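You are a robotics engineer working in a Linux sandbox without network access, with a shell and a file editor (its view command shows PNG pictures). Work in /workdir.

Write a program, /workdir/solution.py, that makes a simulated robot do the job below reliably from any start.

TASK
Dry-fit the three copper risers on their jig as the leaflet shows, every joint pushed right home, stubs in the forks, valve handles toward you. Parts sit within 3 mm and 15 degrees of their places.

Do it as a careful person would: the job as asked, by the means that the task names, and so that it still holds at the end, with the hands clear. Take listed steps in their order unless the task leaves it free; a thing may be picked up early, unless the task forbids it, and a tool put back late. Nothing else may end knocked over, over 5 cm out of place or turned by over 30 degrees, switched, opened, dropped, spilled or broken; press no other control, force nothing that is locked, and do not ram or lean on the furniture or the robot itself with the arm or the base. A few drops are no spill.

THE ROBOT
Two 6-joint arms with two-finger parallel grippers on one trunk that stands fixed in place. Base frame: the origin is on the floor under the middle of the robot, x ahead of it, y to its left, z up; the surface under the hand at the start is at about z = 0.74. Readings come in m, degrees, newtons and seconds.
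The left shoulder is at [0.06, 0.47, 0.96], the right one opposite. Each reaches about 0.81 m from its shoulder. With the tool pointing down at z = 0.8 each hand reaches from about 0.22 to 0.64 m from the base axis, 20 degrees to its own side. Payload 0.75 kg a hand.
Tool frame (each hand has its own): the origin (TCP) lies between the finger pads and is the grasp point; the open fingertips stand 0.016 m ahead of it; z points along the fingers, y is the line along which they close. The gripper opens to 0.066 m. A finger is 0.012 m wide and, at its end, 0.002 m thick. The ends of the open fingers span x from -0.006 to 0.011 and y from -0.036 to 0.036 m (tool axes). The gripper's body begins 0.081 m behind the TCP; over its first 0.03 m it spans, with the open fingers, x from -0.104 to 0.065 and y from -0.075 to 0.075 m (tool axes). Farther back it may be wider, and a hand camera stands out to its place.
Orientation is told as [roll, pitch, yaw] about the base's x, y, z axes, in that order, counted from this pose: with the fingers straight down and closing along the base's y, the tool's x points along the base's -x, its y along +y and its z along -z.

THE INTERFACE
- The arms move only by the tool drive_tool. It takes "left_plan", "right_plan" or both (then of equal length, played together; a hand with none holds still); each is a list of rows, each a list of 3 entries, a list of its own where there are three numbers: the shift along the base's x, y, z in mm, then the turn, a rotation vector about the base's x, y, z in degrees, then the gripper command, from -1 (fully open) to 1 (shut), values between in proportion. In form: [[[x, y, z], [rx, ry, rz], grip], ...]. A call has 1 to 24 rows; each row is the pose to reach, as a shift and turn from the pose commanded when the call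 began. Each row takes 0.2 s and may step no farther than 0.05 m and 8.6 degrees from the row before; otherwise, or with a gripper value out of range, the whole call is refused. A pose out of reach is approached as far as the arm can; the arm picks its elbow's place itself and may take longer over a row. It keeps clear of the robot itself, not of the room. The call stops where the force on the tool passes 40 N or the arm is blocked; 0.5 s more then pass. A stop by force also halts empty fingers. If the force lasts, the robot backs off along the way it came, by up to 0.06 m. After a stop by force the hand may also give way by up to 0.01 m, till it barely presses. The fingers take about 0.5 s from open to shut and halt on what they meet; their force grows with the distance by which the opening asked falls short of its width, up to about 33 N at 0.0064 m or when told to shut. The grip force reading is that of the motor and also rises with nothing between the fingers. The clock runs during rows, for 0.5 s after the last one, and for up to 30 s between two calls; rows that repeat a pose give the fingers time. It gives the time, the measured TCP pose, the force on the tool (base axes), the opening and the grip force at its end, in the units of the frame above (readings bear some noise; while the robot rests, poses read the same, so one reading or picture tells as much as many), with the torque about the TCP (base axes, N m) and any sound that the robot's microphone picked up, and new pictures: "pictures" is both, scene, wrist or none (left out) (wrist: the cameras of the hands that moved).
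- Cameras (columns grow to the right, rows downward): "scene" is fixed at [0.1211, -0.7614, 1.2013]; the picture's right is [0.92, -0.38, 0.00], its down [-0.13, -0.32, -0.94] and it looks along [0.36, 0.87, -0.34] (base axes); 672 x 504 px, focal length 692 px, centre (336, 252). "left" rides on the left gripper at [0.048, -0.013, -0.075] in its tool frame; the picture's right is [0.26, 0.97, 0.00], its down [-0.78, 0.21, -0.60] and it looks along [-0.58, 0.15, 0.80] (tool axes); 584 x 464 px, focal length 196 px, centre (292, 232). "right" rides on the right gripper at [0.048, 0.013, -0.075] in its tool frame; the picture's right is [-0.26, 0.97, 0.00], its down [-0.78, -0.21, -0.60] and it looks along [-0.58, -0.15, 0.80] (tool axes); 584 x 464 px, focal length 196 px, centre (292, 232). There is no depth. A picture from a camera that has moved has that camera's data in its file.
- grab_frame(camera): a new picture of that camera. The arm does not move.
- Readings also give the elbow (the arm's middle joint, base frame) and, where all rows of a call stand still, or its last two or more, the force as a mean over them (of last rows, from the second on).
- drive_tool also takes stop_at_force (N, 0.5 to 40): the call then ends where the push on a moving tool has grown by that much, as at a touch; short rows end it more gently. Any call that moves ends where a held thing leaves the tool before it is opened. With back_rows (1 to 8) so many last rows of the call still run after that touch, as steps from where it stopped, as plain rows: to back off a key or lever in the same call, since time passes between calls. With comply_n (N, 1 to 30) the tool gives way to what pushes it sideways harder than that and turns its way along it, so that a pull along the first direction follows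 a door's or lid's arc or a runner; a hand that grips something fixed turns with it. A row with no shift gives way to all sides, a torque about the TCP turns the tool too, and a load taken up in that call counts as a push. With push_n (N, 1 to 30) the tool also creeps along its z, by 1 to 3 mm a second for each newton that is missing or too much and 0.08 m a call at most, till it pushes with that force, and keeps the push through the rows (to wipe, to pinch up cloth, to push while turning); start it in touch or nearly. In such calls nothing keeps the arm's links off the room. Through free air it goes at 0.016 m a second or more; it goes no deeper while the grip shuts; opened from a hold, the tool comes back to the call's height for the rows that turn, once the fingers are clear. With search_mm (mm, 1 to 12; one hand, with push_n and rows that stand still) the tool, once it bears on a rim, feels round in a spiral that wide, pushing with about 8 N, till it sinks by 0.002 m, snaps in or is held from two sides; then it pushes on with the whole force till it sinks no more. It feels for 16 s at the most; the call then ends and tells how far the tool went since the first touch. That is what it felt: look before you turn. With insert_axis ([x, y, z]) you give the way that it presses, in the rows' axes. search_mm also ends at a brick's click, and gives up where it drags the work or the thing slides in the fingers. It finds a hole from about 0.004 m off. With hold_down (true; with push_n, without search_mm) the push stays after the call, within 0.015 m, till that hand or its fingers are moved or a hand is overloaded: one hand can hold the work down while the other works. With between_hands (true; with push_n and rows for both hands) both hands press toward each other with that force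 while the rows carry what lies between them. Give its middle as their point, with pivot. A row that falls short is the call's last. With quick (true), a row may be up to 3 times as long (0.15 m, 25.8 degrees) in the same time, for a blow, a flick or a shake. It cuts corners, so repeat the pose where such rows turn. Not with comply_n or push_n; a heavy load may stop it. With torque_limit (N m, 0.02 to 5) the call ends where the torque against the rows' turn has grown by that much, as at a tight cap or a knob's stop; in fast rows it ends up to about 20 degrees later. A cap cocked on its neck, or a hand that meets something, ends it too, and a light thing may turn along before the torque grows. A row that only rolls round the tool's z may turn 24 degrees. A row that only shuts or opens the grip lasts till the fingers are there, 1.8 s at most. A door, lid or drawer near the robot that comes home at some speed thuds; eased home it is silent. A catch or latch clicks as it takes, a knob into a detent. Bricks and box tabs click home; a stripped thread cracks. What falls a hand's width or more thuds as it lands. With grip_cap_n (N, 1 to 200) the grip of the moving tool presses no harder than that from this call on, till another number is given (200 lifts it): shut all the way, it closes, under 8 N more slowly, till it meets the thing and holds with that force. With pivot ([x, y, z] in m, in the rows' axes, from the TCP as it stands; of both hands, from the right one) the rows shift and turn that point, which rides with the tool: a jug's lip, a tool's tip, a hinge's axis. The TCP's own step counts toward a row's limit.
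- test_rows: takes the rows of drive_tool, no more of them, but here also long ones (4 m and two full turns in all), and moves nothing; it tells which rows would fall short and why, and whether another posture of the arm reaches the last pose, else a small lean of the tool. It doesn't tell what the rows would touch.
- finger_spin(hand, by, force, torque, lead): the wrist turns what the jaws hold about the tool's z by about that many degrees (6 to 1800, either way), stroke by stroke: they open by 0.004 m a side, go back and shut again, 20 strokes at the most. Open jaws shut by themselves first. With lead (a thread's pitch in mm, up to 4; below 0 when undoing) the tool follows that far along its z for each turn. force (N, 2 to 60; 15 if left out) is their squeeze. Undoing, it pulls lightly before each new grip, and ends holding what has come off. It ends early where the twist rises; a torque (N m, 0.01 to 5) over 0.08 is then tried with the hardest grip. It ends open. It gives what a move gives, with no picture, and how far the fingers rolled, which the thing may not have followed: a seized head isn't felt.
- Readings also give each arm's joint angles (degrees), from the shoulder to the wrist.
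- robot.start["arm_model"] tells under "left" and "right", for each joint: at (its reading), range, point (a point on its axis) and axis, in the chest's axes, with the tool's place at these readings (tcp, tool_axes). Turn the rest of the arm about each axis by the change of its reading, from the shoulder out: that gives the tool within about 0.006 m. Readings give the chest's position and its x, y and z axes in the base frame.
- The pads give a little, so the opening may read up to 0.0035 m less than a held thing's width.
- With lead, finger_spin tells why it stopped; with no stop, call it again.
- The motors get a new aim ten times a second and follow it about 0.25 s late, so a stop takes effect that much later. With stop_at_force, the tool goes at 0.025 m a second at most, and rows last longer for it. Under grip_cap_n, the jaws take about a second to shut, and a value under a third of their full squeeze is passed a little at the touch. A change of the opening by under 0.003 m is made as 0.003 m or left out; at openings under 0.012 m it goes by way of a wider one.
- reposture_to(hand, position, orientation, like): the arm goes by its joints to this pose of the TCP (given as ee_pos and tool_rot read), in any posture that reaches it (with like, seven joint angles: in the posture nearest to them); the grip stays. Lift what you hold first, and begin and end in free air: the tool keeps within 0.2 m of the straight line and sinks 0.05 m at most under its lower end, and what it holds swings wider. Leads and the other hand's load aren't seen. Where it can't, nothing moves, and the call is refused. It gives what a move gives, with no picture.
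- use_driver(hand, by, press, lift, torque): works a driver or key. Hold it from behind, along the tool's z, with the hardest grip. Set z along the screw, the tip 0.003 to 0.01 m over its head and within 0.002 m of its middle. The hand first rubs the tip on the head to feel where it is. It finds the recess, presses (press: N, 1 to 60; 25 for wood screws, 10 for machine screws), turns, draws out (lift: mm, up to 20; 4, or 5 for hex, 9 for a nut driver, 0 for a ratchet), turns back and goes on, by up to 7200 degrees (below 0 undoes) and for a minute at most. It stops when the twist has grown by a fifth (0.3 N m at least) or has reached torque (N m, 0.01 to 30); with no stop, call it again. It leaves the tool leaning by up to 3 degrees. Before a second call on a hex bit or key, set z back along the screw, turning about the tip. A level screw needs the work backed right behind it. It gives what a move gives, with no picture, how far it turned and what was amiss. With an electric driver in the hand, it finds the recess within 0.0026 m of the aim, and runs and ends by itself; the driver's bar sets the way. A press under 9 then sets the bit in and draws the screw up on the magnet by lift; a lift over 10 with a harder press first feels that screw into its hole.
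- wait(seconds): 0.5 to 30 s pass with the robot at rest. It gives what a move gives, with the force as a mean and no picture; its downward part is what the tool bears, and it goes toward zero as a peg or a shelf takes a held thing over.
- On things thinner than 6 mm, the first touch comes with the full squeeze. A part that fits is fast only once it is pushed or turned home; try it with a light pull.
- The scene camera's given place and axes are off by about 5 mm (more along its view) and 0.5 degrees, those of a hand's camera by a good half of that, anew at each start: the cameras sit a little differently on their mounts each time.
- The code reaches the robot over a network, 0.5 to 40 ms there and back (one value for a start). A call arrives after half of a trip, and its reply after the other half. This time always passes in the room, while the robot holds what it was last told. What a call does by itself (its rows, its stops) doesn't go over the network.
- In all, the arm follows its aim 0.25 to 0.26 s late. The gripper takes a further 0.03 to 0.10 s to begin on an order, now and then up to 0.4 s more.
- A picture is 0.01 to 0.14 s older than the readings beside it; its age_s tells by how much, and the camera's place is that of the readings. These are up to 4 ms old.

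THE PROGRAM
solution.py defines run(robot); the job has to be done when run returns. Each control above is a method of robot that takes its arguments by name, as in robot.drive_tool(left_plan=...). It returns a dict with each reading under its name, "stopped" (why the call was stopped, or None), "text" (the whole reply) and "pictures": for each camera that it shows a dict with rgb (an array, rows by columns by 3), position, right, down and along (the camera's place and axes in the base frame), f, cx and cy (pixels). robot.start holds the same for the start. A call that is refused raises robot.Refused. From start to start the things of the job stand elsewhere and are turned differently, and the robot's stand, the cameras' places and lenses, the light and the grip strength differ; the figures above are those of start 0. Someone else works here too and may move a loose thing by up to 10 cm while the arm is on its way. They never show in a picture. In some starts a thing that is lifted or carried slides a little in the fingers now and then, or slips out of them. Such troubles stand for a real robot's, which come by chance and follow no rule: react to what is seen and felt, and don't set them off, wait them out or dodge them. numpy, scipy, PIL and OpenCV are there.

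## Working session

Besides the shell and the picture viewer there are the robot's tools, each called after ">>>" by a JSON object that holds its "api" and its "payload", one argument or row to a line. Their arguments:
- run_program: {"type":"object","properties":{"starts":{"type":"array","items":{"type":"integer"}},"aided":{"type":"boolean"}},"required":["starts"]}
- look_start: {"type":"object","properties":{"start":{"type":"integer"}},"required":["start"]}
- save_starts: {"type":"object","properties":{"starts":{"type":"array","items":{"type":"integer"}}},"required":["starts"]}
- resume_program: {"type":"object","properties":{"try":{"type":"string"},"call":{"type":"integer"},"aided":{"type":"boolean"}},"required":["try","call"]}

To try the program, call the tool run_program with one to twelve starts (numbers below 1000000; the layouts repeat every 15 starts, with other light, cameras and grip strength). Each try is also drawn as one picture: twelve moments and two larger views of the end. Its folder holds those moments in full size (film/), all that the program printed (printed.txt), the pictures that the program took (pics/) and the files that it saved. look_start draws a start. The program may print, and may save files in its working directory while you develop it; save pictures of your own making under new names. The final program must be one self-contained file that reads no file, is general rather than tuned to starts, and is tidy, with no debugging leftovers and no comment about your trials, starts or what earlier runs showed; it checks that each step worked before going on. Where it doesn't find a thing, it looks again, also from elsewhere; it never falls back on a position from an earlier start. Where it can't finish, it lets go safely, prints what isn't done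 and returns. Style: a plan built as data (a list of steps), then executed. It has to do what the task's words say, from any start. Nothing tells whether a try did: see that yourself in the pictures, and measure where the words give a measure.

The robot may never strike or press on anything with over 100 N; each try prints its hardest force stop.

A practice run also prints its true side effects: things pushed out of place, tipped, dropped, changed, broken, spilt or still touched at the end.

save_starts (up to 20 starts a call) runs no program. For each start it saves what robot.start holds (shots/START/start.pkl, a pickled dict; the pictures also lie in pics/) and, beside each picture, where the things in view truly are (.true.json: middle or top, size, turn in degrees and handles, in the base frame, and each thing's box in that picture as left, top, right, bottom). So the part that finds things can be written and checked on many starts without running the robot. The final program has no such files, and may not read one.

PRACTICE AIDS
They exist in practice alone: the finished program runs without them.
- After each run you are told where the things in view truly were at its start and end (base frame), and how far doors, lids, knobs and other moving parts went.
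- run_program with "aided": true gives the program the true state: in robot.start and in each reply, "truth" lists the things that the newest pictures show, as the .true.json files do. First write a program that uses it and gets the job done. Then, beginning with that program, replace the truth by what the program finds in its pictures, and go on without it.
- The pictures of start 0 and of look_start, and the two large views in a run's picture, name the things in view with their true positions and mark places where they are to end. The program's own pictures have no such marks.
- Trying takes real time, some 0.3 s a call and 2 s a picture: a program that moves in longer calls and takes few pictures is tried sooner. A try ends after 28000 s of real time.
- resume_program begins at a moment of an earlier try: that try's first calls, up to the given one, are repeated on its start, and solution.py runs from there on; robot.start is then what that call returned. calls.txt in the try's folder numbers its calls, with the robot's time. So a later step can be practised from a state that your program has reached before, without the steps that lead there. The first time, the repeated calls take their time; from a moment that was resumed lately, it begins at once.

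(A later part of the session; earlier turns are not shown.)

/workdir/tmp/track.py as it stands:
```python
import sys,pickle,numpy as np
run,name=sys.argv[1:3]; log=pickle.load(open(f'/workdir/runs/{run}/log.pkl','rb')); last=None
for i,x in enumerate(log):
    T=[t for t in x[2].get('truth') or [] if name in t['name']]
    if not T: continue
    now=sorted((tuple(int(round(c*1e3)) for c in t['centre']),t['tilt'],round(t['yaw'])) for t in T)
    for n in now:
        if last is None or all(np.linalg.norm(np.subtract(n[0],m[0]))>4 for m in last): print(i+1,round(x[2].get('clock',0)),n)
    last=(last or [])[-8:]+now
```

```bash
cd /workdir && sed -n 290,560p src/h_work.py
```

```text
                if not left or state == "entered" and presses > 5:
                    break
                if state == "entered" and (presses != 2 or step.part != "long tube"):
                    presses, stale = presses + 1, stale - (not presses)
                    if level:
                        self.press_in(arm, step, place)
                    else:
                        self.press_down(arm, step, seat if rest is None else rest, place)
                elif out < mouth + MM:
                    miss = np.cross(np.cross(seat[:3, 2], (arm.held.T - seat)[:3, 3]), seat[:3, 2]) * (1, 1, 0)
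                    skew = np.clip(skew - 0.5 * miss * (aside < 2 * MM), -MM, MM)
                    self.hover(arm, seat if rest is None else rest, mouth + GAP)
                elif aside > 2.5 * MM or out > mouth + 2.5 * GAP:
                    if step.part == "long tube" and aside > 10 * MM:
                        self.hover(arm, seat, mouth + GAP, 17 * MM)
                    self.hover(arm, seat, mouth + GAP)
                else:
                    rest, presses = seat, 0
                    any(self.peck(arm, shift(skew) @ seat, place, step.base == "flange") for _ in range(1 if level else 3))
            except Trouble as trouble:
                if not arm.holds():
                    raise
                print(f"Trouble: {trouble}.")
                setbacks += 2.5
        return state

    def withdraw(self, arm, visit):
        """Draw the held part out of its joint, and out of the fork."""
        if apart(arm.held.T, visit.pose)[1] < 15 * MM:
            for offset in visit.way[1:]:
                self.slide(arm, shift(offset) @ visit.pose @ inv(arm.grip), 6 * MM, free=False)

    def fault(self, step, views):
        """Fit a mounted part and the one that takes it. Tells if it is gone, amiss, or a cap that slid out; else None."""
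        part, base, place = self.mounted[step.key], self.mounted[step.below], self.places[step.key]
        loose = {base: self.on_riser(step.below, (1.5, 1.5, 1)), part: self.on_riser(step.key, 1.5 + np.abs(place[:3, 2]))}
        share = 1
        for _ in range(3):
            if share < 0.5:
                part.T = base.T @ outlet(step.base, step.part)
            share = fit(views, opaque(self.things()), loose, [thing for thing in self.landmarks if thing is not base])[part]
        if step.part == "cap" and any(shows_bore(view, part.T) for view in views):
            return "gone"
        if share < (0.35 if step.part == "cap" else 0.42):
            part.T = place
            return "amiss"
        if step.part == "cap" and apart(part.T, place)[0] > 1.6 * MM:
            return "out"
        turned = 0 if part.shape.round else abs(twist_between(place, part.T)[5])
        astray = norm(part.middle - apply(place, part.shape.middle))
        out = apart(part.T, base.T @ outlet(step.base, step.part))[0]
        if max(out, astray) > 2.2 * MM or turned > (8 if "valve" in part.name else 4) * DEG:
            return "amiss"
        return None

    def look_over(self, step):
        """New pictures of a mounted part's joint, one from each hand."""
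        part, views = self.mounted[step.key], []
        for arm in self.arms:
            self.park(self.other(arm))
            self.side_view(arm, self.places[step.key], (6 * MM, 24 * MM, 2 * part.shape.middle[2]),
                           [view.eye for view in views], self.things(), opaque(self.things(part, self.mounted[step.below])),
                           0.12, 0.6 if step.part == "cap" and not views else 0.15)
            views.append(self.look(arm))
        return views

    def fasten(self, arm, step, visit, doubt=1.5):
        """Join the held part and let go of it. Tells whether it is seen to sit right.

        When joining fails, a part that may be in its joint is left there. Another is drawn back.
        """
        part, state = arm.held, None
        with suppress(Trouble):
            state = self.join(arm, step, visit, doubt)
            if state == "outside":
                self.withdraw(arm, visit)
        if state == "outside" and progress(part, visit.pose) == "outside":
            raise Unjoined(f"the {step} does not go in")
        self.loose.remove(part)
        self.mounted[step.key] = part
        self.let_go(arm)
        return state == "home" and not self.fault(step, [self.look(arm), self.look(self.other(arm))])

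    def fingering(self, cap):
        """The arm and the tool frame that best put the edge of the shut fingertips on a cap's face."""
        R = leaning(*np.radians(grid((-20, 0, 20), (50, 60, 70), (0, 180))))
        inward = -cap.T[:3, 2] @ R
        edges = FINGERTIP + 5 * MM * np.sign(inward * X)
        tools = frame(R, apply(cap.T, TOPS["cap"] * MM * Z)) @ shift(-edges)
        options = []
        for arm in self.arms:
            q = arm.solve(tools)
            room = clearance(arm.movers(np.nan_to_num(q), 0), self.things(cap), 10 * MM)
            costs = strain(q) + 3 * angle_between(inward, Z) ** 2 + 9 * (1 - room / (10 * MM))
            options += [(costs.min(), arm, tools[costs.argmin()])] if costs.min() < 9 else []
        if not options:
            raise Trouble("no hand can get at a cap's face")
        return min(options, key=lambda option: option[0])[1:]

    def push_home(self, step):
        """Push a cap and its stub back home with the shut fingertips, in short steps, till the pictures show them there."""
        cap, place = self.mounted[step.key], self.places[step.key]
        (arm, tool), axis = self.fingering(cap), place[:3, 2]
        self.park(*self.arms)
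        self.set_jaws(arm, 0)
        self.go(arm, arm.solve(shift(25 * MM * axis) @ tool))
        pushing = arm.things(arm.solve(tool))
        self.side_view(self.other(arm), place, (0, 14 * MM), [apply(tool, EYE)], self.things() + arm.things() + pushing,
                       opaque(self.things(cap, self.mounted[step.below])) + pushing, 0.09)
        gap, least = 5 * MM, -apart(cap.T, place)[0] - 5 * MM
        self.slide(arm, shift(gap * axis) @ tool, 6 * MM)
        while gap > least:
            self.fault(step, [self.look(arm), self.look(self.other(arm))])
            if apart(cap.T, place)[0] < 0.8 * MM:
                break
            gap -= 1.2 * MM
            self.push(arm, shift(gap * axis) @ tool, axis, 0.5)
        self.slide(arm, shift(25 * MM * axis) @ arm.pose(), 6 * MM)


# ---------------------------------------------------------------- the whole job

TRIES = {"survey": 3, "tow": 8, "make_room": 15, "mount": 8, "review": 8, "refit": 3, "nudge": 3}


class Job(Fitter):
    """Works through the agenda. A task may give further tasks, which are done before the rest."""

    def tow(self):
        """Draw a standing valve that no hand can take to where one can, by a tube put into its socket."""
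        valve = next((part for part in self.loose if "valve" in part.name and not is_level(part.T)
                      and not choose_grasp(self.arms, [self.source(part)], part.shape.carrying)), None)
        if not valve:
            return []
        step = Step("tow bar", "bench", valve.name)
        self.places |= {step.below: valve.T, step.key: valve.T @ outlet(step.base, step.part)}
        tube, move, haul = self.towing(valve, step)
        part, move = self.unblocked(tube, move)
        if part is not tube:
            self.carry(part, move)
            return [("tow",)]
        arm, visit = move.arm, move.visits[1]
        self.take(tube, move)
        self.bring(arm, visit)
        self.mounted[step.below] = valve
        try:
            if self.join(arm, step, visit, 1.5) != "outside":
                self.park(self.other(arm))
                self.slide(arm, shift(2.5 * MM * Z) @ arm.pose(), 3 * MM)
                self.slide(arm, shift(haul) @ arm.pose(), 4 * MM, free=False)
                valve.T = shift(haul) @ valve.T
            self.slide(arm, shift(28 * MM * Z) @ arm.pose(), 4 * MM, free=False)
        finally:
            del self.mounted[step.below]
        self.recover(Lost(valve))
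        return [("tow",)]

    def mount(self, step):
        if step.key in self.mounted:
            return [("review", step)]
        move = self.fetch(step)
        self.bring(move.arm, move.visits[1])
        return [] if self.fasten(move.arm, step, move.visits[1]) else [("review", step)]

    def remount(self, step):
        self.mounted.pop(step.key, None)
        return reviews(*step.below) + [("mount", step), ("review", step)]

    def review(self, step):
        """Look at a mounted part anew. A fault counts when two pairs of pictures show it."""
        faults = []
        while step.key in self.mounted and len(set(faults)) == len(faults):
            faults.append(self.fault(step, self.look_over(step)))
            if not faults[-1]:
                return []
        if step.key not in self.mounted or faults[-1] == "gone":
            return self.remount(step)
        return [("nudge" if faults[-1] == "out" else "refit", step)]

    def nudge(self, step):
        """Push a cap home, and see that the riser's top has stayed put."""
        self.push_home(step)
        return reviews(step.riser, *["arrester"] * ((step.riser, "arrester") in self.mounted), "cap")

    def refit(self, step):
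        """Take hold of a mounted part again and seat it."""
        if step.key not in self.mounted:
            return self.remount(step)
        part = self.mounted[step.key]
        move = choose_grasp(self.arms, [self.target(part, step)], part.shape.joining)
        if not move:
            raise Trouble(f"no hand can get at the {step}")
        arm, visit = move.arm, move.visits[0]
        self.approach(arm, visit)
        try:
            self.grip(arm, part, move.grasp, part.T @ inv(self.places[step.key]) @ visit.tool)
        except Lost:
            return self.remount(step)
        self.loose.append(self.mounted.pop(step.key))
        self.fasten(arm, step, visit, 3)
        return [("review", step)]

    def recover(self, trouble):
        """Note a snag, empty the hands, and look for the parts whose places are no longer known."""
        if self.errand:
            self.snags.append(self.errand)
        lost = [trouble.part] if isinstance(trouble, Lost) and trouble.part in self.loose else []
        for arm in self.arms:
            if arm.held and not arm.holds():
                lost.append(arm.held)
                arm.held = None
        self.loose = [part for part in self.loose if part not in lost]
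        for arm in self.arms:
            if arm.held:
                self.stow(arm)
        if lost or isinstance(trouble, Missing):
            self.search(near=lost[0].middle if lost else None)
            self.confirmed = [part for part in self.loose for old in lost if norm(part.middle - old.middle) < 8 * MM]

    def work(self, agenda):
        """Do the tasks in turn, recovering and trying again when one goes wrong. Gives those that are not done."""
        agenda, tried, skipped, trouble = list(agenda), Counter(), [], None
        while agenda:
            task = action, *steps = agenda[0]
            tried[task] += 1
            if tried[task] > TRIES[action]:
                if action in ("survey", "mount"):
                    break
                del agenda[0]
                skipped += [task] if steps else []
                continue
            try:
                if trouble:
                    self.recover(trouble)
                self.errand = None
                agenda[:1], trouble = getattr(self, action)(*steps) or [], None
            except Trouble as new:
                print(f"Trouble: {new}.")
                trouble = new
                if isinstance(trouble, Unjoined):
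                    agenda[:0] = reviews(*steps[0].below)
                elif isinstance(trouble, (Lost, Missing)) and steps:
                    agenda[:0] = [("make_room",)]
        return skipped + agenda

    def leave(self):
        """Set down what is held, and bring both hands clear of the work."""
        for _ in range(4):
            try:
                self.recover(None)
                return self.park(*self.arms)
            except Trouble as trouble:
                print(f"Trouble: {trouble}.")


def run(robot):
    job = Job(robot)
    undone = job.work(AGENDA)
    job.leave()
    for task in undone:
        print("Not done:", *task)
    if not undone:
        print("All three risers are fitted and checked.")
```

```bash
cd /workdir && cat tmp/ev2.py && echo ------- && cat tmp/d1.py && echo ------ && cat dev/ed.py && cat tmp/full.py && cat build.py && cat dev/trial.py | head -150
```

```text
import pickle,numpy as np,sys
np.set_printoptions(precision=1,suppress=True)
R=pickle.load(open('tmp/evA.pkl','rb'))+pickle.load(open('tmp/evB.pkl','rb')); n=np.linalg.norm
for who in('sights','measure','fault'):
    S=[r for r in R if who in r['f']]
    for v in('old','new'):
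        for slot in(0,1)[:1+(who!='sights')]:
            e=np.array([n(r[v][slot][3]) for r in S]); s=np.array([r[v][slot][1] for r in S]); e=e[np.isfinite(e)]
            print(who,v,slot,len(S),'share',np.percentile(s,(5,25,50)).round(2).tolist(),'err',np.percentile(e,(50,75,90,97)).round(2).tolist())
        if who!='sights':
            e=np.array([n(r[v][0][3]-r[v][1][3]) for r in S]); e=e[np.isfinite(e)]; print('    rel',np.percentile(e,(50,75,90,97)).round(2).tolist())
for r in R:
    if any(n(a[2]-b[2])>1.2 for a,b in zip(r['old'],r['new'])): print(r['f'],*[f"{a[0][:6]} {a[1]:.2f}>{b[1]:.2f} {a[3]}>{b[3]}" for a,b in zip(r['old'],r['new']) if n(a[2]-b[2])>1.2])
-------
import sys; sys.path.insert(0,'/workdir/dev')
from rig import *
for cp in ('cp0770','cp0661'):
    j=load(f'/workdir/runs/048_start63/{cp}.pkl'); v=next(p for p in j.loose if 'red' in p.name); step=PLAN[15]
    print((inv(j.bench)@v.T).round(3))
    src=j.source(v); print('pairs',len(src.pairs[0]))
    for a in j.arms:
        c=src.table(a)[0]; print(a.name,np.isfinite(c).sum(),np.sort(c.ravel())[:5])
    m=choose_grasp(j.arms,[src],v.shape.carrying); print(m and told(j,v,m))
    G=v.shape.grasps; g=src.pairs[0]
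    print(Counter((tuple((G.middle[i]/MM).round()),) for i in g))
    st=j.stages(v); print(len(st))
    for s in st[::6]:
        m=choose_grasp(j.arms,[src,s],v.shape.carrying); print('  ',s.poses[0][:3,2].round(1),m and told(j,v,m))
------
def path(p): return '/workdir/'+(p if '.' in p else f'src/{p}.py')
def sub(p,*pairs):
    p=path(p); s=open(p).read()
    for a,b in zip(pairs[::2],pairs[1::2]):
        assert a in s,(p,a); s=s.replace(a,b)
    open(p,'w').write(s)
def between(p,a,b,new):
    p=path(p); s=open(p).read(); i=s.index(a); k=s.index(b,i) if b else len(s)
    open(p,'w').write(s[:i]+new+s[k:])
import sys; sys.path.insert(0,'/workdir/dev')
from trial import *
def body(j): finish(j,AGENDA)
def run(robot): trial(robot,body)
import glob,sys
s=''.join(open(f).read() for f in sorted(glob.glob('/workdir/src/[a-z]_*.py')))
open('/workdir/dev/sol.py','w').write(s)
if 'final' in sys.argv: open('/workdir/solution.py','w').write(s)
from rig import *
import glob,copy,resource
TN={'medium cut':'medium tube','long cut':'long tube','short cut':'short tube','tee':'tee','elbow':'elbow','end cap':'cap','red-':'red valve','blue-':'blue valve','arrester':'arrester'}
def kind_of(t): return next((v for k,v in TN.items() if k in t['name']),t['name'])
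def fact(t): c=np.array(t['centre'])*1e3; return f"{kind_of(t)[:4]}({c[0]:.0f},{c[1]:.0f},{c[2]:.0f} t{t['tilt']} y{t['yaw']:.0f})"
def facts(j,riser):
    if riser=='bench': return ' '.join(fact(t) for t in j.robot.seen if 'red-' in t['name'] or t['centre'][2]>.8 and 'long' in t['name'])
    p=j.places[riser,'flange'][:3,3]
    return ' '.join(fact(t) for t in sorted(j.robot.seen,key=lambda t:t['centre'][2]) if abs(t['centre'][1]-p[1])<.025 and abs(t['centre'][0]-p[0]+.05)<.09 and t['centre'][2]>.785)
def near(j,p):
    T=[t for t in j.robot.seen if kind_of(t)==p.name]
    return fact(min(T,key=lambda t:norm(np.array(t['centre'])-p.middle))) if T else ''
def off(j,key):
    p=j.mounted[key]; P=j.places[key]; d=(p.middle-apply(P,p.shape.middle))/MM; w=twist_between(P,p.T)[3:]/DEG
    return f"{key[1][:4]}[{d[0]:.1f} {d[1]:.1f} {d[2]:.1f}|{w[0]:.0f} {w[1]:.0f} {w[2]:.0f}]"
def wrap(name,before=None,after=None):
    f=getattr(Job,name)
    def g(j,*a,**k):
        if before: before(j,*a,**k)
        r=f(j,*a,**k)
        if after: after(j,r,*a,**k)
        return r
    setattr(Job,name,g)
LAST={}
_fit=sol.fit
def fit(views,things,loose,*a,**k):
    who=sys._getframe(1).f_code.co_name
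    if who in('measure','sights','fault') and len(loose)+(who=='sights')>1:
        s=LAST['spy']; V=[copy.copy(v) for v in views]
        for v in V: v.rgb=cv2.imencode('.png',v.rgb,[cv2.IMWRITE_PNG_COMPRESSION,1])[1]; v.arm=None
        os.makedirs('fits',exist_ok=True); os.path.exists(f'fits/{s.n:04d}_{who}.pkl') or dump((V,things,loose,a,k,s.seen),f'fits/{s.n:04d}_{who}.pkl')
    r=_fit(views,things,loose,*a,**k); LAST.update(views=views,things=list(things)+[t for t in loose if t not in things],shares={**LAST['shares'],**r} if who=='measure' and len(loose)==1 else r); return r
sol.fit=fit
def snap(j,tag,P,size=150):
    V=LAST['views']; sheet([crop(v,LAST['things'],P,size,3) for v in V[:4]],min(len(V),4),f'{j.robot.n:04d}_{tag}.jpg')
def sh(): return ' '.join(f'{x:.2f}' for x in LAST['shares'].values())
def m_after(j,seat,arm,step,pose,doubt):
    part=arm.held; b=(apply(arm.bias,part.T[:3,3])-part.T[:3,3])/MM
    x=None if seat is None else (inv(frame(swing(Z,seat[:3,2]),seat[:3,3]))@part.T)
    G=part.shape.grasps.tool[arm.grasp]; s=twist_between(inv(G),arm.grip)
    j.robot.say('  meas',None if x is None else f'{(x[:3,3]/MM).round(1)} tilt {angle_between(x[:3,2],Z)/DEG:.0f}',sh(),'bias',b.round(1),'slip',(s[:3]/MM).round(1),(s[3:]/DEG).round(),off(j,(step.riser,step.base)),facts(j,step.riser))
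    T=part.T; part.T=inv(arm.bias)@T; snap(j,'m',pose[:3,3]); part.T=T
wrap('measure',after=m_after)
wrap('advance',after=lambda j,r,arm,seat,out,force,radii=():j.robot.say(f'     push to {out/MM:.1f} {force}N -> {r/MM:.1f} aside {apart(arm.held.T,seat)[1]/MM:.1f}',j.robot.last[arm.name+'_wrist_force']))
wrap('hover',after=lambda j,r,arm,seat,out,lift=0:j.robot.say('     hover',(np.array(apart(arm.held.T,shift(lift*Z)@seat))/MM).round(1)))
wrap('lay',after=lambda j,r,arm,step,place,out=0:j.robot.say('     lay',((arm.held.T-place)[:3,3]/MM).round(1)))
wrap('take',before=lambda j,part,m:j.robot.say('take',told(j,part,m)),after=lambda j,r,part,m:j.robot.say('  width',m.arm.width))
def s_before(j,arm,part): LAST['was']=part.T
def s_after(j,r,arm,part):
    d=twist_between(LAST['was'],part.T); j.robot.say('  sight',r,sh(),(d[:3]/MM).round(1),(d[3:]/DEG).round(),(part.middle/MM).round(1),near(j,part)); snap(j,'s',part.middle,200)
wrap('sights',s_before,s_after)
wrap('set_down',after=lambda j,r,arm,v:j.robot.say('  set down'))
wrap('recover',before=lambda j,t:j.robot.say('RECOVER',t,t and [f.name for f in traceback.extract_tb(t.__traceback__) if f.name!='g']),after=lambda j,r,t:checkpoint(j,f'recovered, missing {j.missing()}'))
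def w_after(j,r,arm,step,visit,spent=()):
    w=j.other(arm).camera()[:3,3]-visit.pose[:3,3]; w0=apply(visit.tool,EYE)-visit.pose[:3,3]
    j.robot.say(f'  watch d{norm(w)/MM:.0f} axis{angle_between(w,visit.pose[:3,2])/DEG:.0f} own{angle_between(w,w0)/DEG:.0f}')
wrap('watch',after=w_after)
def g_after(j,r,step,views):
    p,b=j.mounted[step.key],j.mounted[step.below]
    j.robot.say('  fault',r,sh(),off(j,step.below),off(j,step.key),f'rel {apart(p.T,b.T@outlet(step.base,step.part))[0]/MM:.1f}',facts(j,step.riser)); snap(j,'g',p.middle,220)
wrap('fault',after=g_after)
def checkpoint(j,tag): dump(j,f'cp{j.robot.n:04d}.pkl'); j.robot.say('==',tag,f'clock {j.robot.last["clock"]:.0f} cpu {time.process_time():.0f} mem {resource.getrusage(0).ru_maxrss//1000}')
for a in ('mount','refit','review','nudge'): wrap(a,after=lambda j,r,step,a=a:checkpoint(j,f'{a} {step.riser} {step.part} -> {[t[0] for t in r]}'))
wrap('fingering',after=lambda j,r,cap:j.robot.say('finger',r[0].name,tool(r[1])))
wrap('survey',after=lambda j,r:checkpoint(j,f'survey jig {j.jig.T[:3,3]/MM} missing {j.missing()}'))
wrap('search',after=lambda j,r,*a,**k:j.robot.say('search done, missing',j.missing(),[f'{p.name[:4]}{(p.middle/MM).round().astype(int).tolist()}' for p in j.loose]))
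def finish(j,agenda):
    undone=j.work(agenda); j.leave(); undone=[' '.join(map(str,t)) for t in undone]; j.robot.say('UNDONE',undone); print('undone',len(undone),undone[:3])
def rest_of(j): return [t for t in AGENDA[3:] if t[0]!='mount' or t[1].key not in j.mounted]
def trial(robot,body,cp=None):
    s=LAST['spy']=Spy(robot)
    if cp: j=load(cp,s); s.n=int(cp[-8:-4]); j.__dict__.setdefault('confirmed',[]); j.__dict__.setdefault('snags',[]); j.errand=None
    else: j=Job(s)
    try: body(j)
    except Exception: s.say(traceback.format_exc()); checkpoint(j,'crash')
    finally: s.close()
```

```bash
cd /workdir && for r in 64 70 73 69 63; do echo "== $r"; awk '/== mount return elbow/{f=1} /== mount return long tube/{f=0} f' runs/048_start$r/exp.txt | grep -E "meas|push to|== mount" | sed -E 's/bias.*(tee|elbo)\[/ [/; s/\] (medi|tee|elbo|long).*/]/' | awk '{ if ($0 ~ /push to/) {split($0,a,"-> "); split(a[2],b," "); printf " %s", b[1]} else {printf "\n%s", substr($0,1,110)} }' | head -50; echo; done
```

```text
== 64

[701 2006s] == mount return elbow -> [] clock 1509 cpu 135 mem 484
[715 2058s]   meas [25.   0.2 20.4] tilt 2 0.72 0.83  [0.4 0.2 -0.4|-0 0 -1]
[720 2068s]   meas [-0.5  0.5 16.5] tilt 0 0.73 0.77  [0.4 0.6 -0.1|-2 1 0] 6.3
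[723 2072s]   meas [0.2 0.1 8.1] tilt 1 0.61 0.76  [2.2 0.3 0.8|-2 4 2] 0.0 -5.1 -6.0 -6.3
[730 2100s]   meas [ 0.5 -0.1 -0.2] tilt 3 0.67 0.81  [1.0 0.5 1.3|-0 -0 0]
[738 2118s] == mount cold long tube -> [] clock 1597 cpu 143 mem 484
[753 2158s]   meas [20.3  0.  18.7] tilt 6 0.81 0.73  [0.3 0.8 -0.7|0 -0 -4]
[759 2169s]   meas [-0.7  2.1 17.2] tilt 4 0.75 0.83  [0.4 0.2 -0.4|-1 0 -1] 6.7
[763 2178s]   meas [-0.1  0.9  7. ] tilt 2 0.74 0.80  [0.8 -0.1 -0.2|-1 1 1] 1.0 -4.7 -5.6 -6.3
[771 2213s]   meas [ 0.5  0.4 -0.2] tilt 3 0.75 0.79  [1.1 0.5 0.6|-1 0 1]
[777 2225s] == mount hot long tube -> [] clock 1672 cpu 148 mem 484
[791 2263s]   meas [22.2  0.  19.2] tilt 1 0.78 0.84  [0.4 -0.9 -0.3|-1 -0 0]
[797 2277s]   meas [-0.6  0.5 16.1] tilt 0 0.80 0.81  [0.3 -0.6 -0.1|-1 0 0] 8.6
[800 2282s]   meas [-0.5 -0.5 10.6] tilt 3 0.55 0.80  [1.4 -0.3 0.3|-0 2 -2]
[803 2288s]   meas [ 0.4 -0.1 17.6] tilt 1 0.78 0.82  [0.2 -0.6 -0.1|-1 0 0] 4.7
[806 2293s]   meas [ 0.  -0.1  5.5] tilt 1 0.67 0.79  [0.6 -0.7 0.1|-1 2 -0] -2.6 -5.0 -4.7
[812 2317s]   meas [ 1.3 -0.2 -1.9] tilt 4 0.57 0.80  [0.1 0.6 0.9|1 -0 -0]
== 70

[305 1008s] == mount return elbow -> [] clock 670 cpu 93 mem 495
[318 1075s]   meas [25.2  0.4 18.9] tilt 2 0.72 0.80  [0.6 0.3 -0.6|-0 -1 0]
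[324 1085s]   meas [-0.4  1.  16.1] tilt 1 0.67 0.76  [0.6 -0.1 -0.4|1 0 0] 9.4
[327 1089s]   meas [ 0.1  0.3 10.1] tilt 1 0.52 0.76  [0.9 0.5 -0.2|-0 -0 1] 3.3 -0.4 -3.7 -5.2 -4.6
[336 1121s]   meas [1.2 0.2 0.7] tilt 3 0.69 0.72  [1.3 0.0 -0.2|0 0 1]
[342 1130s] == mount cold long tube -> [] clock 765 cpu 112 mem 495
[370 1228s]   meas [22.7  1.3 20.5] tilt 2 0.70 0.70  [0.5 0.2 -0.7|-0 0 -2]
[376 1241s]   meas [ 0.7  0.3 16.9] tilt 2 0.67 0.75  [0.5 -0.0 -0.5|0 0 -0] 7.3
[379 1246s]   meas [0.5 0.1 8.1] tilt 2 0.66 0.75  [1.1 0.4 -0.5|-1 1 -1] 0.0 -4.8 -6.3
[387 1275s]   meas [ 0.7 -0.3  0.7] tilt 3 0.68 0.78  [0.9 0.3 -0.5|-1 1 -1]
[395 1293s] == mount hot long tube -> [] clock 887 cpu 129 mem 495
[409 1345s]   meas [24.4  1.3 19.1] tilt 3 0.69 0.80  [0.1 -0.3 -0.1|1 0 1]
[414 1355s]   meas [ 1.   1.1 16.8] tilt 1 0.73 0.77  [0.3 -0.8 -0.3|-0 -0 1] 7.2
[418 1362s]   meas [-0.3 -1.   8.5] tilt 1 0.40 0.81  [1.2 -0.6 0.2|2 0 -0] 1.2 -3.5 -5.3 -6.7
[427 1398s]   meas [ 0.8 -0.1  0. ] tilt 4 0.57 0.80  [1.1 0.2 0.8|1 1 -1]
== 73

[404 1273s] == mount return elbow -> [] clock 868 cpu 112 mem 533
[417 1334s]   meas [25.7  0.2 19.5] tilt 3 0.57 0.69  [0.5 -0.2 0.1|2 -0 1]
[422 1345s]   meas [-0.1  0.2 16.4] tilt 0 0.62 0.75  [0.5 0.1 -0.1|3 1 1] 10.0
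[425 1350s]   meas [-0.2  0.4  9.9] tilt 1 0.48 0.68  [0.7 0.8 0.2|0 2 4] 3.6 2.0 2.1 0.8 1.9 2.0 1.3 1.2 -3.5
[437 1409s]   meas [ 0.6  1.4 -0.2] tilt 3 0.50 0.55  [-0.7 -0.3 1.0|0 -1 -0]
[443 1422s] == mount cold long tube -> [] clock 969 cpu 127 mem 533
[469 1505s]   meas [26.3  0.4 16.6] tilt 4 0.71 0.63  [0.1 -0.4 -0.2|-1 0 -3]
[473 1511s]   meas [-0.4 -0.6 17.1] tilt 1 0.70 0.61  [0.4 -0.2 -0.0|-1 1 -1] 9.2
[476 1515s]   meas [-0.8 -0.8 10.2] tilt 0 0.54 0.58  [1.5 -0.2 0.5|-1 1 -1] 7.0 3.0 1.5 0.9 0.7 -1.9 -4.6 -5.3
[487 1553s]   meas [ 1.  -0.1  0.1] tilt 4 0.66 0.70  [0.1 0.9 0.3|-1 -0 1]
[493 1563s] == mount hot long tube -> [] clock 1095 cpu 139 mem 533
[507 1611s]   meas [26.8 -0.5 20.8] tilt 4 0.50 0.61  [0.4 -0.4 -0.2|-0 0 3]
[511 1620s]   meas [-0.3 -0.6 16.5] tilt 3 0.63 0.73  [0.4 -0.3 0.0|-1 -1 -0] 8.8
[514 1626s]   meas [-0.2 -0.  10.8] tilt 2 0.51 0.78  [2.1 0.5 0.2|1 1 -1]
[518 1634s]   meas [-0.2  0.7 16.3] tilt 2 0.64 0.72  [0.5 -0.6 0.0|-1 -0 1] 7.0
[521 1640s]   meas [ 0.3 -0.4  7.5] tilt 3 0.57 0.77  [0.7 -0.2 -0.2|-0 -1 -1] 0.9 -4.6 -6.6
[528 1665s]   meas [ 0.7 -0.1 -0. ] tilt 4 0.58 0.66  [1.4 0.3 0.5|1 1 -1]
== 69

[402 1148s] == mount return elbow -> [] clock 849 cpu 71 mem 479
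[417 1202s]   meas [23.2 -0.7 19.2] tilt 2 0.60 0.65  [0.3 0.1 -0.4|0 1 0]
[423 1212s]   meas [ 0.2 -0.2 16.7] tilt 0 0.58 0.69  [0.2 0.1 -0.3|1 1 -0] 8.1
[426 1217s]   meas [ 0.3  0.5 10.7] tilt 1 0.58 0.62  [2.1 0.6 -0.1|-0 3 0]
[429 1222s]   meas [-0.3  0.7 16.3] tilt 2 0.56 0.70  [0.1 -0.3 -0.2|1 1 1] 8.2
[432 1227s]   meas [1.1 0.2 8.2] tilt 0 0.57 0.65  [0.1 -0.1 -0.5|1 -1 2] 1.6 -3.4 -5.9 -6.0
[441 1259s]   meas [2.3 0.6 1.1] tilt 6 0.48 0.67  [0.0 -0.1 0.9|-0 -0 2]
[449 1277s] == mount cold long tube -> [] clock 947 cpu 82 mem 479
[494 1412s]   meas [21.2  0.8 20.8] tilt 4 0.69 0.43  [0.9 0.7 -0.4|-0 -0 -2]
[499 1421s]   meas [-1.   0.8 15.8] tilt 2 0.70 0.64  [0.5 0.2 0.1|-0 0 -2] 8.5
[503 1428s]   meas [-0.7  1.2  8.6] tilt 3 0.45 0.70  [0.8 -1.4 0.6|-1 2 -3] 2.4 -3.0 -5.5 -6.1
[510 1455s]   meas [0.1 0.6 0.5] tilt 4 0.70 0.67  [1.8 -0.3 0.7|-1 1 0]
[516 1465s] == mount hot long tube -> [] clock 1111 cpu 96 mem 479
[527 1487s]    !! ['heard: thud', 'stopped in row 18 (right hand): the held thing left the tool; the commanded
[527 1487s] RECOVER stopped in row 18 (right hand): the held thing left the tool; the commanded pose is now th
[555 1541s]   meas [24.1 -0.1 21.4] tilt 5 0.63 0.46  [1.7 -2.0 -0.4|-0 -1 -0]
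[563 1557s]   meas [-0.6 -1.3 15.8] tilt 2 0.60 0.71  [1.0 -1.6 -0.5|-1 0 -1] 9.7
[567 1563s]   meas [-1.8  0.7 10.8] tilt 1 0.45 0.71  [2.3 -0.9 0.9|-0 -0 3]
[570 1569s]   meas [-0.4 -0.2 15.9] tilt 3 0.61 0.71  [1.1 -1.8 -0.3|-0 -0 1] 10.2
[574 1576s]   meas [-0.8 -1.5  9.8] tilt 3 0.47 0.76  [1.8 -0.7 0.8|0 -3 1] 5.6 4.1 2.7 2.2 1.3 1.3 1.3 0.2 -1.4
[588 1640s]   meas None 0.30 0.75  [-0.7 -0.9 0.8|1 0 0]
[592 1652s]   meas None 0.25 0.77  [-2.0 -1.1 0.2|0 0 -1]
[594 1654s]   meas None 0.03 0.78  [-0.9 0.7 -0.4|0 1 1]
[598 1667s]   meas None 0.34 0.75  [1.4 1.6 -0.5|-1 -2 -2]
[600 1670s]   meas None 0.29 0.74  [2.8 0.4 -0.4|-0 2 3]
[604 1681s]   meas None 0.29 0.74  [-0.4 -0.0 -0.4|0 4 2]
[606 1683s]   meas None 0.26 0.75  [-1.3 0.1 -0.4|0 2 3]
[609 1689s]   meas None 0.26 0.73  [-2.8 -0.2 -0.4|-0 -1 -1]
== 63

[279 878s] == mount return elbow -> [] clock 581 cpu 70 mem 531
[294 943s]   meas [24.6 -1.1 18.5] tilt 2 0.69 0.78  [0.7 0.2 -0.5|1 -1 3]
[298 951s]   meas [-0.4  0.8 16.1] tilt 1 0.67 0.74  [0.6 -0.5 -0.1|2 1 1] 9.1
[301 956s]   meas [-0.1  0.1 10.1] tilt 1 0.55 0.75  [1.4 -0.0 -0.1|-0 2 0] 7.1 2.6 -1.4 -4.4 -4.3
[311 989s]   meas [-0.1  0.7 -0.5] tilt 3 0.56 0.72  [0.4 0.4 0.7|2 1 2]
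[317 1000s] == mount cold long tube -> [] clock 671 cpu 84 mem 531
[332 1047s]   meas [24.8  0.4 18.3] tilt 2 0.70 0.82  [0.5 0.0 -0.4|-0 1 1]
[336 1054s]   meas [-0.2  0.8 16.8] tilt 0 0.74 0.80  [0.6 -0.1 -0.4|0 1 0] 10.6
[339 1058s]   meas [-0.6  0.5  9.8] tilt 1 0.56 0.72  [0.6 0.4 -0.4|0 1 1] 3.2 -0.0 -4.2 -5.5 -4.2
[347 1090s]   meas [ 1.  1. -0.] tilt 4 0.62 0.74  [0.4 0.4 0.9|-0 -0 1]
[355 1103s] == mount hot long tube -> [] clock 759 cpu 89 mem 531
[371 1150s]   meas [26.6 -0.9 17.6] tilt 3 0.68 0.78  [0.4 -0.7 -0.1|-2 -0 2]
[377 1162s]   meas [ 0.1  0.4 17.6] tilt 1 0.74 0.70  [0.5 -0.3 0.1|-0 -0 2] 9.5
[380 1167s]   meas [-0.6 -0.5 11.1] tilt 2 0.47 0.74  [1.7 -0.4 0.6|-0 0 -0]
[384 1175s]   meas [-0.3  0.3 16.2] tilt 1 0.73 0.72  [0.4 -0.3 0.2|-0 -0 1] 9.7
[387 1180s]   meas [-0.3  0.1 11.6] tilt 1 0.45 0.73  [2.0 -0.8 0.5|-0 -1 -1]
[390 1186s]   meas [-0.3 -0.  15.2] tilt 1 0.76 0.71  [0.5 -0.3 0.3|-0 -1 1] 9.7
[393 1191s]   meas [-0.3 -0.2 11.2] tilt 2 0.46 0.72  [1.5 -0.3 0.6|-0 -1 -1]
[397 1200s]   meas [ 0.1  0.4 16.1] tilt 2 0.79 0.74  [0.4 -0.5 0.2|-0 -1 2] 9.6
[400 1204s]   meas [-0.8 -0.6 11.2] tilt 3 0.48 0.73  [1.7 -0.5 0.6|0 -1 -1]
[403 1209s]   meas [ 0.4 -0.3 17. ] tilt 1 0.76 0.76  [0.5 -0.5 0.3|-0 -0 1] 9.2
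[406 1213s]   meas [-1.3 -0.6 10.8] tilt 3 0.38 0.69  [1.0 -0.5 0.5|-1 2 -1]
[409 1218s]   meas [ 0.8 -0.9 16.8] tilt 0 0.78 0.78  [0.5 -0.5 0.4|-1 -1 2] 9.4
[413 1224s]   meas [-0.8 -0.2 11.3] tilt 1 0.50 0.71  [1.9 -0.2 0.6|-0 -1 1]
[416 1228s]   meas [-0.5  0.4 15.5] tilt 0 0.76 0.79  [0.5 -0.5 0.5|-1 -1 1] 7.4
[421 1249s]   meas [ 1.3 -0.1  6.1] tilt 1 0.63 0.71  [0.2 -0.4 0.0|0 0 0] -0.6 -4.9 -5.2
[429 1279s]   meas [ 0.9  0.2 -0.5] tilt 3 0.58 0.73  [0.4 0.3 0.2|-0 2 -0]
```

```bash
cd /workdir && grep -n -E "RECOVER|Trouble" runs/048_start64/exp.txt | cut -c1-220; echo; awk '$1>=548 && $1<=600' runs/048_start64/exp.txt | cut -c1-260 | head -30
```

```text
21:[115 414s] RECOVER a red valve is not where it was []
261:[524 1574s] RECOVER a blue valve is not where it was ['work', 'mount', 'fetch', 'take_stock']
271:[558 1670s] RECOVER stopped in row 7 (left hand): the held thing left the tool; the commanded pose is now the measured one ['work', 'mount', 'fetch', 'take', 'slide', 'move', 'play']
492:[1012 2877s] RECOVER a arrester is not where it was ['work', 'mount', 'fetch', 'take_stock']
577:[1222 3436s] RECOVER None None
```

```bash
cd /workdir && sed -n 258,282p runs/048_start64/exp.txt | cut -c1-330; echo; python3 tmp/track.py 048_start64 blue 2>&1 | tail -22 | cut -c1-200
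```

```text
[519 1566s]   meas [ 0.1 -0.1  0.3] tilt 0 0.59 0.82 bias [-0.2  1.8 -0.2] slip [-0.3  0.1  0.5] [ 0. -1.  1.] flan[0.2 0.2 0.7|-0 0 0] medi(595,-79,798 t1 y79)
[524 1574s]   fault None 0.71 0.81 flan[0.4 0.2 0.7|-0 0 0] medi[0.7 -0.3 1.2|1 0 0] rel 0.4 medi(595,-80,797 t0 y79)
[524 1574s] == mount return medium tube -> [] clock 1134 cpu 106 mem 484
[524 1574s] RECOVER a blue valve is not where it was ['work', 'mount', 'fetch', 'take_stock']
[538 1614s] search done, missing [] ['long[416, -108, 745]', 'long[344, -118, 746]', 'elbo[471, 2, 745]', 'cap[494, -82, 745]', 'cap[321, 133, 745]', 'long[467, -184, 745]', 'tee[379, 172, 745]', 'shor[440, 354, 758]', 'tee[366, -204, 746]', 'shor[546, 277, 759]', 'arre[415, 292, 778]', 'cap[424, 16, 745]', 'arre[520, 135, 777]'
[538 1614s] == recovered, missing [] clock 1173 cpu 110 mem 484
[538 1619s] take tee@[-224, 170] L c6.3 hold[0, 0, 44] d12 az112/t30/r-180 > az-90/t60/r-0 STAGE[-250, -70, 7]
[541 1628s]   sight True 0.77 [-0.5  0.7 -0.5] [0. 0. 0.] [378.4 173.1 744.9] tee(372,170,749 t90 y-159)
[544 1636s]   width 0.0164
[550 1655s]   set down
[550 1655s] take tee@[-249, -71] L c4.6 hold[0, 0, 44] d2 az-30/t50/r-0 > az-30/t50/r-0
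[554 1663s]   sight True 0.81 [ 2.4  1.1 -0.1] [0. 0. 0.] [356.9 -68.2 762.5] tee(348,-69,765 t0 y-90)
[558 1670s]    !! ['stopped in row 7 (left hand): the held thing left the tool; the commanded pose is now the measured one']
[558 1670s] RECOVER stopped in row 7 (left hand): the held thing left the tool; the commanded pose is now the measured one ['work', 'mount', 'fetch', 'take', 'slide', 'move', 'play']
[569 1696s] search done, missing [] ['long[416, -108, 745]', 'long[344, -118, 746]', 'elbo[471, 2, 745]', 'cap[494, -82, 745]', 'cap[321, 133, 745]', 'long[467, -184, 745]', 'shor[440, 354, 758]', 'tee[366, -204, 746]', 'shor[546, 277, 759]', 'arre[415, 292, 778]', 'cap[424, 16, 745]', 'arre[520, 135, 777]', 'red [663, -186, 761
[569 1696s] == recovered, missing [] clock 1255 cpu 119 mem 484
[569 1698s] take tee@[-222, -34] L c6.7 hold[0, 0, 6] d12 az-75/t30/r-180 > az50/t60/r0 STAGE[-240, 210, 7]
[573 1705s]   sight True 0.76 [-1.1 -0.3 -0.3] [-0. -0.  0.] [380.6 -32.1 745.8] tee(373,-34,749 t90 y-166)
[576 1711s]   width 0.0164
[582 1725s]   set down
[582 1725s] take tee@[-240, 211] L c5.2 hold[0, 0, 44] d12 az-70/t50/r-0 > az-30/t50/r-0
[586 1734s]   sight True 0.80 [ 0.4 -2.5 -0.1] [0. 0. 0.] [363.6 210.3 761.8] tee(356,210,765 t0 y-130)
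[589 1740s]   width 0.0164
[593 1759s]   watch d142 axis69 own85
[595 1761s]   meas [ 0.5  2.  30.6] tilt 0 0.80 0.77 bias [-0.2 -0.  -0.4] slip [ 0.5 -0.  -0. ] [ 1. -0.  0.] medi[0.3 0.1 0.1|-0 -0 -0] medi(595,0,800 t0 y31) tee(587,2,876 t0 y-90)

25 0 ((413, 92, 765), 0, 143)
432 954 ((403, 93, 765), 0, 175)
1006 2123 ((403, 94, 809), 1, 173)
1007 2125 ((356, 80, 810), 1, 169)
1008 2128 ((356, 80, 771), 1, 170)
1009 2130 ((356, 80, 765), 2, 169)
1029 2179 ((355, 82, 808), 0, 170)
1030 2185 ((585, 1, 942), 0, -90)
1035 2194 ((583, 2, 924), 1, -89)
1036 2196 ((585, 0, 933), 1, -89)
1042 2204 ((582, 0, 919), 1, -90)
1045 2207 ((583, -1, 914), 1, -89)
```

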